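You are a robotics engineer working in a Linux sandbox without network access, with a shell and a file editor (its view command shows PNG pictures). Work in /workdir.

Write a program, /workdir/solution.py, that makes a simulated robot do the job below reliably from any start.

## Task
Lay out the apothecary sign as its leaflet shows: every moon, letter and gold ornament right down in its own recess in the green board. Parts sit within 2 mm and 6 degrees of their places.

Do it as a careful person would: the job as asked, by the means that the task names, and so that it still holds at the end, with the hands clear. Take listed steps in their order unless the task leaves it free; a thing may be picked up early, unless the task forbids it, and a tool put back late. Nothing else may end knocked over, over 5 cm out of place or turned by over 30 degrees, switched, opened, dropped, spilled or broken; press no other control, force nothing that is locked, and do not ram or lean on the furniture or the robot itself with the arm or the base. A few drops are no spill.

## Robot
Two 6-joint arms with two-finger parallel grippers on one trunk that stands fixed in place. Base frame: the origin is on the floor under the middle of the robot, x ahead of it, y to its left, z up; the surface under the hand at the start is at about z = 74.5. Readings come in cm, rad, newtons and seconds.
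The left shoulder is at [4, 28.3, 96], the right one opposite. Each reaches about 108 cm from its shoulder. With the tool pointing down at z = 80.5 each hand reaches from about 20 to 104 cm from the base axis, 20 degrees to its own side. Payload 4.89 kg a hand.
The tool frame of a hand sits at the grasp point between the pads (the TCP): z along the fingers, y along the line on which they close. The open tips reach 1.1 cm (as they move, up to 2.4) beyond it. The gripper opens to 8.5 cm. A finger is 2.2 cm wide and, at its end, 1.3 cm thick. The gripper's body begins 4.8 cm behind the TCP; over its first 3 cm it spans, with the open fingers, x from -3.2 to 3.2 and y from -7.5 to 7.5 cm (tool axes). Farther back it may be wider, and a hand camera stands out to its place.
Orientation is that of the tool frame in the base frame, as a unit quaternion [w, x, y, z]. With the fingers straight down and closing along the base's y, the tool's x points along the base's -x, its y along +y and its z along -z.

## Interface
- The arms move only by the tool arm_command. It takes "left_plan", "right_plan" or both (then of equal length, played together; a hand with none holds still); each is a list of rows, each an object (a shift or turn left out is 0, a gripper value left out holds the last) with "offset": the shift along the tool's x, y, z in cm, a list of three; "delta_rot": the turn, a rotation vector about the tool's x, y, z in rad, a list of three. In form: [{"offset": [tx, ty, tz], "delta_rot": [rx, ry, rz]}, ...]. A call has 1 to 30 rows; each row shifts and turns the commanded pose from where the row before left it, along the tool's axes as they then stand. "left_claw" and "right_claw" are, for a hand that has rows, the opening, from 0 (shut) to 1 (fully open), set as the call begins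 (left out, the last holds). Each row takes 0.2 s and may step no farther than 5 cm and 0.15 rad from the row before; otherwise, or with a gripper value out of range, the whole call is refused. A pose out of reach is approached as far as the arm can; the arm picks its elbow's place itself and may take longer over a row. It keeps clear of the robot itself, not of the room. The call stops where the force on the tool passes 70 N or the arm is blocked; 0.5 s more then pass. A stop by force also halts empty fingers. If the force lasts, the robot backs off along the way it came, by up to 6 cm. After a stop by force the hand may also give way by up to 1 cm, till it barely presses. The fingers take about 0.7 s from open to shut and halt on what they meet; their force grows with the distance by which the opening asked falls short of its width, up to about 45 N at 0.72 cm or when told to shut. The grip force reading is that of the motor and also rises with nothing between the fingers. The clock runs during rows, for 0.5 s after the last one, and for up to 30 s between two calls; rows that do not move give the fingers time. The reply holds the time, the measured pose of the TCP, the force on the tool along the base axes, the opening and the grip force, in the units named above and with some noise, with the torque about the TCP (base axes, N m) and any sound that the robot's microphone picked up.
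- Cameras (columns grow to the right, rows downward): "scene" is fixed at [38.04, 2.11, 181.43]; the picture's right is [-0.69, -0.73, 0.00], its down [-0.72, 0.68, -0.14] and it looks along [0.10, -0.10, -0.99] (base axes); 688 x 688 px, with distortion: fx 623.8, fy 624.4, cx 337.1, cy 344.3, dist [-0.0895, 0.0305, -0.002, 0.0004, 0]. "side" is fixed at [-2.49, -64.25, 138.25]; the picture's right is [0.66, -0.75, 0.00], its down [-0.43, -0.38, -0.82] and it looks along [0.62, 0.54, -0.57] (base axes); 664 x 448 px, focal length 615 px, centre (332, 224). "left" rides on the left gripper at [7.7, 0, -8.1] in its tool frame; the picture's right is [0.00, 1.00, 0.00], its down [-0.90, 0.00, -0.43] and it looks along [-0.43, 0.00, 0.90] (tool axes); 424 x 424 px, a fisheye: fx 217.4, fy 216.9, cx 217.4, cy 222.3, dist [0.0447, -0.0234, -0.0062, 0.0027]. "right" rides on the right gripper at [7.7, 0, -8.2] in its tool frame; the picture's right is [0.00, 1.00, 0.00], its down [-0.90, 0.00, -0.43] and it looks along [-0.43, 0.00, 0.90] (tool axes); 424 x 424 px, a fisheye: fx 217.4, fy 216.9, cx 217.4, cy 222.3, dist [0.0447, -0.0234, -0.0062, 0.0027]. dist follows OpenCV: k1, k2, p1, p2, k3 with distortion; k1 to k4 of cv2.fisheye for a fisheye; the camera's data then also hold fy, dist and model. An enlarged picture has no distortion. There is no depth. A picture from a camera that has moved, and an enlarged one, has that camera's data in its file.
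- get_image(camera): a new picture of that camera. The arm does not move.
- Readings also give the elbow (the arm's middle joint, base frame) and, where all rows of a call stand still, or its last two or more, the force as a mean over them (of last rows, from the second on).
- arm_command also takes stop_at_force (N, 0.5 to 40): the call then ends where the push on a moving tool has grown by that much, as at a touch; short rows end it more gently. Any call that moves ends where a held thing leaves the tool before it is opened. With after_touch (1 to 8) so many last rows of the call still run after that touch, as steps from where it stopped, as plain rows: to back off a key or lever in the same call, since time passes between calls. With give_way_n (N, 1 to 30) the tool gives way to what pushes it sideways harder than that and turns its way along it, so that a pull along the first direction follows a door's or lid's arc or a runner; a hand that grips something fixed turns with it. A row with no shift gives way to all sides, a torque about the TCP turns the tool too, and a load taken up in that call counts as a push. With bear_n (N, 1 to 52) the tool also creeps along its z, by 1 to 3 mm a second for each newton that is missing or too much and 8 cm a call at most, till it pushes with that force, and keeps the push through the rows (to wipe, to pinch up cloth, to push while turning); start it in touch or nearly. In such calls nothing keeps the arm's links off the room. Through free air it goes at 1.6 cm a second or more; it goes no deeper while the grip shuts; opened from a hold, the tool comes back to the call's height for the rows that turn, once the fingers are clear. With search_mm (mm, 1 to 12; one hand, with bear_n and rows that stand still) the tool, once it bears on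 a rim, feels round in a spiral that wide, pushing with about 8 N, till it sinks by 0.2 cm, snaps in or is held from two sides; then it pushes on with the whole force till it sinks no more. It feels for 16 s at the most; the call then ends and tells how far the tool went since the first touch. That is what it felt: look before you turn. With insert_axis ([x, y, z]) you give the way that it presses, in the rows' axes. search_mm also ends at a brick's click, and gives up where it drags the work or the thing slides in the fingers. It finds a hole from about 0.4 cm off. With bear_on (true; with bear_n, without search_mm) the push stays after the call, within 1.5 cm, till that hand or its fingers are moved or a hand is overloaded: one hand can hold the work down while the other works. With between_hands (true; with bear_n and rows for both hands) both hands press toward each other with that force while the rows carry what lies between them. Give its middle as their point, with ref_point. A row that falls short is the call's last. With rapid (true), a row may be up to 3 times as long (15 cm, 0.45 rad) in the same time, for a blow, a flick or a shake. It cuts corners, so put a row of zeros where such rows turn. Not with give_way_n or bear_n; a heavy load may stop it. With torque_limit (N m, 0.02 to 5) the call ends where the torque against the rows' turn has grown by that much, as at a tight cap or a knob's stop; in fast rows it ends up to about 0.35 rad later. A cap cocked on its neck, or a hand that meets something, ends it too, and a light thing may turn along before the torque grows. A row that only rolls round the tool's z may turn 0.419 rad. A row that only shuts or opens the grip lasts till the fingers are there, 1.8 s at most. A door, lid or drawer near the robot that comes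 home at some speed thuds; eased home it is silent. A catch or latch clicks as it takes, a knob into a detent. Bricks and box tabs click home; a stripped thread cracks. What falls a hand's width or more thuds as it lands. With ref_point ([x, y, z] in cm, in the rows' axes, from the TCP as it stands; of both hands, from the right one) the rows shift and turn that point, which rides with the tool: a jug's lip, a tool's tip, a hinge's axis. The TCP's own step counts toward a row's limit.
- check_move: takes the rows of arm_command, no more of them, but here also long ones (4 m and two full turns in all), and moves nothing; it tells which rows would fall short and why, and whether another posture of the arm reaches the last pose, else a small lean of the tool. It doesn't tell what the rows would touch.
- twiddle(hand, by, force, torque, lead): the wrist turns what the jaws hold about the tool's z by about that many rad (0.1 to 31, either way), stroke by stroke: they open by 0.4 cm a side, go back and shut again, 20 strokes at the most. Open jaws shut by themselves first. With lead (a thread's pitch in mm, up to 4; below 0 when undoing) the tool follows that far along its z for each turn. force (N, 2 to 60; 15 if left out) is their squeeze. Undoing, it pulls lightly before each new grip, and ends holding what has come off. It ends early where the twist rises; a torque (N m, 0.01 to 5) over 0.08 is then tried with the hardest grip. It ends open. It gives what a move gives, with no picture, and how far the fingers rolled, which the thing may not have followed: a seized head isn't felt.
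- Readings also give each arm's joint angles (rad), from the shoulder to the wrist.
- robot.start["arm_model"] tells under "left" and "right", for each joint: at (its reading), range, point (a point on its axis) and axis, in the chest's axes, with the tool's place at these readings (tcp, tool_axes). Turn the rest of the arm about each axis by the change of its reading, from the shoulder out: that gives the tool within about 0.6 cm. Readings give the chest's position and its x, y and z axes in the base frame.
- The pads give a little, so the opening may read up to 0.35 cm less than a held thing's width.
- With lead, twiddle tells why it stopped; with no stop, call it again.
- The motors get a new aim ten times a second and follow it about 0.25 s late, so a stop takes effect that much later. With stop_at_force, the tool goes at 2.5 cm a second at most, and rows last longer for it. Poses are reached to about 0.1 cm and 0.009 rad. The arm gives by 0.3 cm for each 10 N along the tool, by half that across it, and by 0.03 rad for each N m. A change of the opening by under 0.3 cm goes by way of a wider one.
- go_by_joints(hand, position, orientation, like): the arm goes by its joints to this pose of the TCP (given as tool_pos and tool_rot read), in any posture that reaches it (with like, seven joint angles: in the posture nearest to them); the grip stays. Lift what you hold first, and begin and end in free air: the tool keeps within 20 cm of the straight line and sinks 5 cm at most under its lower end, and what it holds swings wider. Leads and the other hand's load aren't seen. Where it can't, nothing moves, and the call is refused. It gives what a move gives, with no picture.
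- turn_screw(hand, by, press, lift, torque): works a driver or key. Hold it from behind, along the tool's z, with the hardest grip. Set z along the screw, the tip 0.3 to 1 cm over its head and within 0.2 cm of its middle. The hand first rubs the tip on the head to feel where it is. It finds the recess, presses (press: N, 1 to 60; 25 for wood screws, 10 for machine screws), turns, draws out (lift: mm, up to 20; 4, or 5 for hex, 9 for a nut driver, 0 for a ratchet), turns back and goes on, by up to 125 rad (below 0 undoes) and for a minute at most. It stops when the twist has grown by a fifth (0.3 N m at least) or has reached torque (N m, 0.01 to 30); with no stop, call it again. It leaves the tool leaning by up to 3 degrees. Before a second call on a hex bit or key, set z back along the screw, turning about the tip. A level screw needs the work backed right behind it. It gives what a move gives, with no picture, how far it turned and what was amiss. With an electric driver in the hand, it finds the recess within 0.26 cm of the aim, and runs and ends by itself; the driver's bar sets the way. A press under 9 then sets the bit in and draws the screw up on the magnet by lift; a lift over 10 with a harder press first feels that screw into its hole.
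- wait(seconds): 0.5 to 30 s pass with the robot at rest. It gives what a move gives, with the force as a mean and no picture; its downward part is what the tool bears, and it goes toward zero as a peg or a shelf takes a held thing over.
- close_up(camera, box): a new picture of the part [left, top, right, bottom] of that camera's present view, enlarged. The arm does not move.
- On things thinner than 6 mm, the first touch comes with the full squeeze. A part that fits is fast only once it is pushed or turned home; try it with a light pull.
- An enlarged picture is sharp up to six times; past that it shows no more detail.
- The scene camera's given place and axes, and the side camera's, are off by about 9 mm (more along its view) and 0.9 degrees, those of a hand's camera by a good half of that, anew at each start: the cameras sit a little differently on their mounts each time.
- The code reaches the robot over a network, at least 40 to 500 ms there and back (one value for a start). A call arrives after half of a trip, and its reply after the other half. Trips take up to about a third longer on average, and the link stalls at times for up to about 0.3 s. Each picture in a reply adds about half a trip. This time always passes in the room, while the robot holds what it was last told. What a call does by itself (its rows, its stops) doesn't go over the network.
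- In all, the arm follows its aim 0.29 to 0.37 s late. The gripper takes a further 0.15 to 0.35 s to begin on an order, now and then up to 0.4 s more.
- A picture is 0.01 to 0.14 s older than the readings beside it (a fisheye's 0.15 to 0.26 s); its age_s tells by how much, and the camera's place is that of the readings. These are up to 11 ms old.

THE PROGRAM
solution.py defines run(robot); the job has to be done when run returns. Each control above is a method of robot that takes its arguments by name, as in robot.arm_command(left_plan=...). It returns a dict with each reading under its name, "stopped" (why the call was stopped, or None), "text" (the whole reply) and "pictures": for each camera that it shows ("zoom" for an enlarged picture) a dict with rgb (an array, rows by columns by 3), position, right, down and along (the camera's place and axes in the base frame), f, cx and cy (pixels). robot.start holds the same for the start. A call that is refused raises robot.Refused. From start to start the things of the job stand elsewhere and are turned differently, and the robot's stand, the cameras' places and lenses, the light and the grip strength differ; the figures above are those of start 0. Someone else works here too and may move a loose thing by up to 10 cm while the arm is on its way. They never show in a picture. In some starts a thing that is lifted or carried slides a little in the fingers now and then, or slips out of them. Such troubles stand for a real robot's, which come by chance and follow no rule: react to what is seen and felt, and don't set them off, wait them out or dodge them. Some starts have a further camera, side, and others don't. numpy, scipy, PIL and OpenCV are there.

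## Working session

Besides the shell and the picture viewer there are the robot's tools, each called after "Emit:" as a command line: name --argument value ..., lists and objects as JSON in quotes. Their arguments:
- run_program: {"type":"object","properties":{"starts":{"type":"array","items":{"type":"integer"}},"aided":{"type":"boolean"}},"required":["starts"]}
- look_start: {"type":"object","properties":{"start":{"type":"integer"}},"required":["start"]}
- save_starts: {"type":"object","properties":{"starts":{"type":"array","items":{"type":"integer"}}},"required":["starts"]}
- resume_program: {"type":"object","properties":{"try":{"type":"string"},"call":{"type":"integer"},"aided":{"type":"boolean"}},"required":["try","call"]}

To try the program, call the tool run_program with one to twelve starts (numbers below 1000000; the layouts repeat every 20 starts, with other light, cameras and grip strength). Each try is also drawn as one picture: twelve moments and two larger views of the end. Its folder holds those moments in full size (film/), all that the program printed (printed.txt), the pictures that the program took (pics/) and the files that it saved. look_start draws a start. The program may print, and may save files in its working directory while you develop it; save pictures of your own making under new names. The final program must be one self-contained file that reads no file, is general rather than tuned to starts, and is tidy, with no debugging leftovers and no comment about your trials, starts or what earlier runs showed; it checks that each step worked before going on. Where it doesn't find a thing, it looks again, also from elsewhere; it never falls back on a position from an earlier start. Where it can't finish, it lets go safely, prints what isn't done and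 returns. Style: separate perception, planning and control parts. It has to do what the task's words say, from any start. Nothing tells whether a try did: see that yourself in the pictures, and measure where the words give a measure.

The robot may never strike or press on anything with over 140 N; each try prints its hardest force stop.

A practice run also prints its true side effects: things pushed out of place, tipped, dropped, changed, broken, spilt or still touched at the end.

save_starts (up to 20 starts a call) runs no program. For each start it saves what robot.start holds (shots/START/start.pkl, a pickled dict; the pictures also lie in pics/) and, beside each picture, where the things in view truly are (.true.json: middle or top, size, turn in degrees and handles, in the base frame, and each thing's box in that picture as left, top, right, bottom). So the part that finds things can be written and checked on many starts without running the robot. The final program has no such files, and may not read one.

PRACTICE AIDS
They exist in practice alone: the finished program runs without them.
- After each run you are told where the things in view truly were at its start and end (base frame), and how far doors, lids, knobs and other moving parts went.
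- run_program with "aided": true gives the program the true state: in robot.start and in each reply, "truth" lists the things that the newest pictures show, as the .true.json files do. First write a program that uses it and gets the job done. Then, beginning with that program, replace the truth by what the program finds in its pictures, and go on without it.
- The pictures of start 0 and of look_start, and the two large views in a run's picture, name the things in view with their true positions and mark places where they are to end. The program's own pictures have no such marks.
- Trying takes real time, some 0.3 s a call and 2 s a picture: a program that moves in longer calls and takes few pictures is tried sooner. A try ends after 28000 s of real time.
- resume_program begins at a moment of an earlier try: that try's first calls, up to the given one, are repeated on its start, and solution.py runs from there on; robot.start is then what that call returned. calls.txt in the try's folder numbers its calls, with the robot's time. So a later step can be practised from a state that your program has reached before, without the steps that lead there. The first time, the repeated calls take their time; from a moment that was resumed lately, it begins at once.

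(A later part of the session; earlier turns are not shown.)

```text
truly, at the start (base frame, cm): recessed sign board middle [63.7, 6.8, 75.2], turned -93.0 degrees; full moon middle [43.3, 44.3, 75.1], turned 157.0 degrees; gibbous moon middle [50.7, -21.8, 75.1], turned 107.0 degrees; half moon middle [50.3, -31.5, 75.1], turned 30.0 degrees; thick crescent moon middle [50.5, 31.9, 75.1], turned -97.0 degrees; crescent moon middle [60.6, -15.9, 75.1], turned -154.0 degrees; thin crescent moon middle [57.0, 34.0, 75.1], turned -120.0 degrees; sign letter a middle [71.4, 42.8, 75.1], turned 97.0 degrees; sign letter f middle [64.4, 32.7, 75.1], turned 92.0 degrees; sign letter a middle [44.1, -26.5, 75.1], turned 146.0 degrees; sign letter e middle [54.7, 43.0, 75.1], turned -31.0 degrees; sign letter r middle [46.8, 37.7, 75.1], turned -31.0 degrees; sign letter i middle [65.5, -31.8, 75.1], turned -28.0 degrees; sign letter e middle [65.4, -25.3, 75.1], turned 109.0 degrees; sign letter s middle [48.8, -15.3, 75.1], turned -122.0 degrees; gold scroll middle [69.2, -17.2, 75.2], turned -17.0 degrees
truly, at the end (base frame, cm): recessed sign board middle [63.7, 6.8, 75.2], turned -93.0 degrees; full moon middle [57.6, 20.2, 75.7], turned 32.0 degrees; gibbous moon middle [57.9, 15.4, 75.7], turned -92.0 degrees; half moon middle [58.0, 10.1, 75.7], turned -93.0 degrees; thick crescent moon middle [57.7, 4.9, 75.7], turned -93.0 degrees; crescent moon middle [57.1, -0.2, 75.7], turned -92.0 degrees; thin crescent moon middle [56.4, -5.4, 75.7], turned -94.0 degrees; sign letter a middle [63.5, 13.4, 75.7], turned -93.0 degrees; sign letter f middle [63.6, 16.6, 75.7], turned -93.0 degrees; sign letter a middle [68.0, 6.6, 75.7], turned -92.0 degrees; sign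 letter e middle [63.3, 9.9, 75.7], turned -93.0 degrees; sign letter r middle [63.2, 6.7, 75.7], turned -92.0 degrees; sign letter i middle [63.0, 3.8, 75.7], turned 87.0 degrees; sign letter e middle [62.9, 1.0, 75.7], turned -93.0 degrees; sign letter s middle [62.7, -2.9, 75.7], turned -93.0 degrees; gold scroll middle [69.7, 16.3, 75.8], turned -93.0 degrees
76.23 y-93.0 t0.0) q0.74
[461] leaflet (82.00 5.33 74.53 y-86.9 t0.0)
[462] review (63.78 6.91 75.63 y-93.0 t0.0) [] 0.95/0.6 0.96/0.2 0.92/0.3 0.92/0.9 0.93/0.5 0.93/0.5 0.93/0.4 0.93/1.0 0.92/0.7 0.95/0.6 0.93/0.8 0.93/0.9 0.94/0.7 0.74/1.0 0.55/2.4 0.66/1.0 0.95/0.4
The sign is laid out.
cpu 110
...................................................................................................
...................................................................................................
...................................................................................................
...................................................................................................
...................................................................................................
...................................................................................................
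...................................................................................................
...................................................................................................
...................................................................................................
...................................................................................................
...................................................................................................
...................................................................................................
...................................................................................................
...................................................................................................
...................................................................................................
...................................................................................................
...................................................................................................
...................................................................................................
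...................................................................................................
...................................................................................................
...................................................................................................
...................................................................................................

start 38: the program ran to its end; ended at 1205 s after 490 calls; force stops 0; side effects: none; picture: runs/022_start38/film.png
truly, at the start (base frame, cm): recessed sign board middle [61.2, -7.5, 75.2], turned -90.0 degrees; full moon middle [48.7, 27.2, 75.1], turned -88.0 degrees; gibbous moon middle [49.4, -33.0, 75.1], turned -77.0 degrees; half moon middle [51.0, -42.7, 75.1], turned 153.0 degrees; thick crescent moon middle [46.4, 13.5, 75.1], turned -85.0 degrees; crescent moon middle [68.3, -34.9, 75.1], turned -24.0 degrees; thin crescent moon middle [63.6, 24.0, 75.1], turned 95.0 degrees; sign letter a middle [53.9, 21.0, 75.1], turned -130.0 degrees; sign letter f middle [62.6, 17.8, 75.1], turned -88.0 degrees; sign letter a middle [44.4, -44.2, 75.1], turned 128.0 degrees; sign letter e middle [57.1, 30.4, 75.1], turned 85.0 degrees; sign letter r middle [47.3, 21.3, 75.1], turned 118.0 degrees; sign letter i middle [71.1, -41.7, 75.1], turned 44.0 degrees; sign letter e middle [60.2, -42.2, 75.1], turned -120.0 degrees; sign letter s middle [43.6, -25.9, 75.1], turned -75.0 degrees; gold scroll middle [76.3, -33.5, 75.2], turned 165.0 degrees
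truly, at the end (base frame, cm): recessed sign board middle [61.2, -7.5, 75.2], turned -90.0 degrees; full moon middle [54.5, 5.5, 75.7], turned -119.0 degrees; gibbous moon middle [55.1, 0.7, 75.7], turned -91.0 degrees; half moon middle [55.3, -4.6, 75.7], turned -90.0 degrees; thick crescent moon middle [55.3, -9.7, 75.7], turned -90.0 degrees; crescent moon middle [55.0, -14.9, 75.7], turned -91.0 degrees; thin crescent moon middle [54.4, -20.1, 75.7], turned -88.0 degrees; sign letter a middle [60.8, -1.0, 75.7], turned -89.0 degrees; sign letter f middle [60.7, 2.2, 75.7], turned -90.0 degrees; sign letter a middle [65.5, -7.5, 75.7], turned -90.0 degrees; sign letter e middle [60.7, -4.4, 75.7], turned -90.0 degrees; sign letter r middle [60.7, -7.7, 75.7], turned -90.0 degrees; sign letter i middle [60.7, -10.7, 75.7], turned 90.0 degrees; sign letter e middle [60.8, -13.5, 75.7], turned -90.0 degrees; sign letter s middle [60.7, -17.3, 75.7], turned -90.0 degrees; gold scroll middle [66.7, 2.3, 75.8], turned -90.0 degrees
.76 y-90.2 t0.0) q0.82
[489] leaflet (83.67 -6.00 74.53 y-90.7 t0.0)
[490] review (61.27 -7.49 75.63 y-90.2 t0.0) [] 0.96/0.4 0.96/0.6 0.94/1.2 0.94/0.4 0.95/0.4 0.93/0.5 0.92/0.4 0.93/0.5 0.88/0.3 0.94/0.6 0.92/0.5 0.92/0.9 0.87/0.6 0.88/0.3 0.90/0.4 0.94/0.4 0.92/0.4
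The sign is laid out.
cpu 126
...................................................................................................
...................................................................................................
...................................................................................................
...................................................................................................
...................................................................................................
...................................................................................................
...................................................................................................
...................................................................................................
...................................................................................................
...................................................................................................
...................................................................................................
...................................................................................................
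...................................................................................................
...................................................................................................
...................................................................................................
...................................................................................................
...................................................................................................
...................................................................................................
...................................................................................................
...................................................................................................
...................................................................................................
...................................................................................................

start 39: the program ran to its end; ended at 1247 s after 562 calls; force stops 0; side effects: none; picture: runs/022_start39/film.png
truly, at the start (base frame, cm): recessed sign board middle [60.1, 14.0, 75.2], turned -89.0 degrees; full moon middle [40.7, 52.4, 75.1], turned 167.0 degrees; gibbous moon middle [42.8, -17.6, 75.1], turned -63.0 degrees; half moon middle [63.4, -17.1, 75.1], turned 21.0 degrees; thick crescent moon middle [41.7, 28.2, 75.1], turned -66.0 degrees; crescent moon middle [42.0, -8.1, 75.1], turned 138.0 degrees; thin crescent moon middle [57.6, 37.8, 75.1], turned -90.0 degrees; sign letter a middle [62.1, 48.7, 75.1], turned -121.0 degrees; sign letter f middle [49.2, 37.3, 75.1], turned -113.0 degrees; sign letter a middle [45.4, -25.6, 75.1], turned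 72.0 degrees; sign letter e middle [52.6, 52.1, 75.1], turned -129.0 degrees; sign letter r middle [42.0, 39.8, 75.1], turned 17.0 degrees; sign letter i middle [52.1, -12.6, 75.1], turned -173.0 degrees; sign letter e middle [51.3, -19.5, 75.1], turned -93.0 degrees; sign letter s middle [59.2, -8.5, 75.1], turned -98.0 degrees; gold scroll middle [73.0, -22.4, 75.2], turned -99.0 degrees
truly, at the end (base frame, cm): recessed sign board middle [60.1, 14.0, 75.2], turned -89.0 degrees; full moon middle [53.3, 27.0, 75.7], turned 44.0 degrees; gibbous moon middle [53.9, 22.2, 75.7], turned -95.0 degrees; half moon middle [54.1, 16.9, 75.7], turned -90.0 degrees; thick crescent moon middle [54.1, 11.8, 75.7], turned -88.0 degrees; crescent moon middle [53.9, 6.6, 75.7], turned -89.0 degrees; thin crescent moon middle [53.5, 1.4, 75.7], turned -90.0 degrees; sign letter a middle [59.6, 20.5, 75.7], turned -88.0 degrees; sign letter f middle [59.4, 23.8, 75.7], turned -89.0 degrees; sign letter a middle [64.4, 14.1, 75.7], turned -90.0 degrees; sign letter e middle [59.5, 17.1, 75.7], turned -89.0 degrees; sign letter r middle [59.6, 13.7, 75.7], turned -90.0 degrees; sign letter i middle [59.6, 10.9, 75.7], turned 91.0 degrees; sign letter e middle [59.6, 8.1, 75.7], turned -90.0 degrees; sign letter s middle [59.7, 4.2, 75.7], turned -89.0 degrees; gold scroll middle [65.5, 23.9, 75.8], turned -90.0 degrees
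5.79 y-89.3 t0.0) q0.84
[561] leaflet (77.00 8.33 74.50 y-89.8 t0.0)
[562] review (60.09 13.96 75.60 y-89.3 t0.0) [] 0.96/0.7 0.96/0.7 0.96/0.6 0.93/0.2 0.94/1.1 0.94/0.4 0.94/0.4 0.93/0.5 0.91/0.4 0.94/0.6 0.92/0.6 0.91/1.1 0.88/0.1 0.84/0.7 0.87/0.4 0.95/0.8 0.92/0.3
The sign is laid out.
cpu 136
...................................................................................................
...................................................................................................
...................................................................................................
...................................................................................................
...................................................................................................
...................................................................................................
...................................................................................................
...................................................................................................
...................................................................................................
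...................................................................................................
...................................................................................................
...................................................................................................
...................................................................................................
...................................................................................................
...................................................................................................
...................................................................................................
...................................................................................................
...................................................................................................
...................................................................................................
...................................................................................................
...................................................................................................
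...................................................................................................

start 20: the program ran to its end; ended at 2226 s after 933 calls; force stops 0; side effects: none; picture: runs/022_start20/film.png
truly, at the start (base frame, cm): recessed sign board middle [61.2, -7.5, 75.2], turned -90.0 degrees; full moon middle [46.1, 30.1, 75.1], turned 55.0 degrees; gibbous moon middle [44.1, -37.6, 75.1], turned 88.0 degrees; half moon middle [56.3, -47.7, 75.1], turned -46.0 degrees; thick crescent moon middle [47.0, 14.4, 75.1], turned -65.0 degrees; crescent moon middle [58.6, -32.5, 75.1], turned 25.0 degrees; thin crescent moon middle [54.1, 19.8, 75.1], turned -30.0 degrees; sign letter a middle [70.6, 20.7, 75.1], turned 7.0 degrees; sign letter f middle [60.2, 14.0, 75.1], turned -81.0 degrees; sign letter a middle [54.0, -40.8, 75.1], turned 32.0 degrees; sign letter e middle [55.8, 29.9, 75.1], turned -9.0 degrees; sign letter r middle [46.3, 22.9, 75.1], turned -178.0 degrees; sign letter i middle [63.0, -41.2, 75.1], turned 57.0 degrees; sign letter e middle [51.9, -29.1, 75.1], turned -154.0 degrees; sign letter s middle [50.0, -35.0, 75.1], turned -64.0 degrees; gold scroll middle [72.9, -36.6, 75.2], turned -162.0 degrees
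truly, at the end (base frame, cm): recessed sign board middle [61.1, -7.7, 75.2], turned -90.0 degrees; full moon middle [54.5, 5.4, 75.7], turned -68.0 degrees; gibbous moon middle [54.9, 0.6, 75.7], turned -89.0 degrees; half moon middle [55.1, -4.6, 75.7], turned -91.0 degrees; thick crescent moon middle [55.1, -9.9, 75.7], turned -89.0 degrees; crescent moon middle [54.8, -15.0, 75.7], turned -90.0 degrees; thin crescent moon middle [55.5, -16.7, 76.2], turned -7.0 degrees; sign letter a middle [60.6, -1.2, 75.7], turned -91.0 degrees; sign letter f middle [60.7, 2.1, 75.7], turned -91.0 degrees; sign letter a middle [65.4, -7.7, 75.7], turned -90.0 degrees; sign letter e middle [60.6, -4.5, 75.7], turned -91.0 degrees; sign letter r middle [60.5, -7.9, 75.7], turned -90.0 degrees; sign letter i middle [60.5, -10.7, 75.7], turned 89.0 degrees; sign letter e middle [60.5, -13.5, 75.7], turned -91.0 degrees; sign letter s middle [60.5, -17.5, 75.7], turned -90.0 degrees; gold scroll middle [66.6, 2.1, 75.8], turned -91.0 degrees
in crescent 5 [80.02 24.62 75.82] (78.95 23.04 78.24 y131.5 t79.5) 0.04 (85.76 19.59 64.97 y-116.2 t81.6) 0.01 (79.69 25.00 78.17 y174.1 t79.8) 0.01
[932]   EXAMINE False left thin crescent [80.02 24.62 75.92] (61.04 -7.62 75.62 y-90.5 t0.0)
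Not done: the thin crescent is not in its recess.
cpu 417
...................................................................................................
...................................................................................................
...................................................................................................
...................................................................................................
...................................................................................................
...................................................................................................
...................................................................................................
...................................................................................................
...................................................................................................
...................................................................................................
...................................................................................................
...................................................................................................
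...................................................................................................
...................................................................................................
...................................................................................................
...................................................................................................
...................................................................................................
...................................................................................................
...................................................................................................
...................................................................................................
...................................................................................................
...................................................................................................
```

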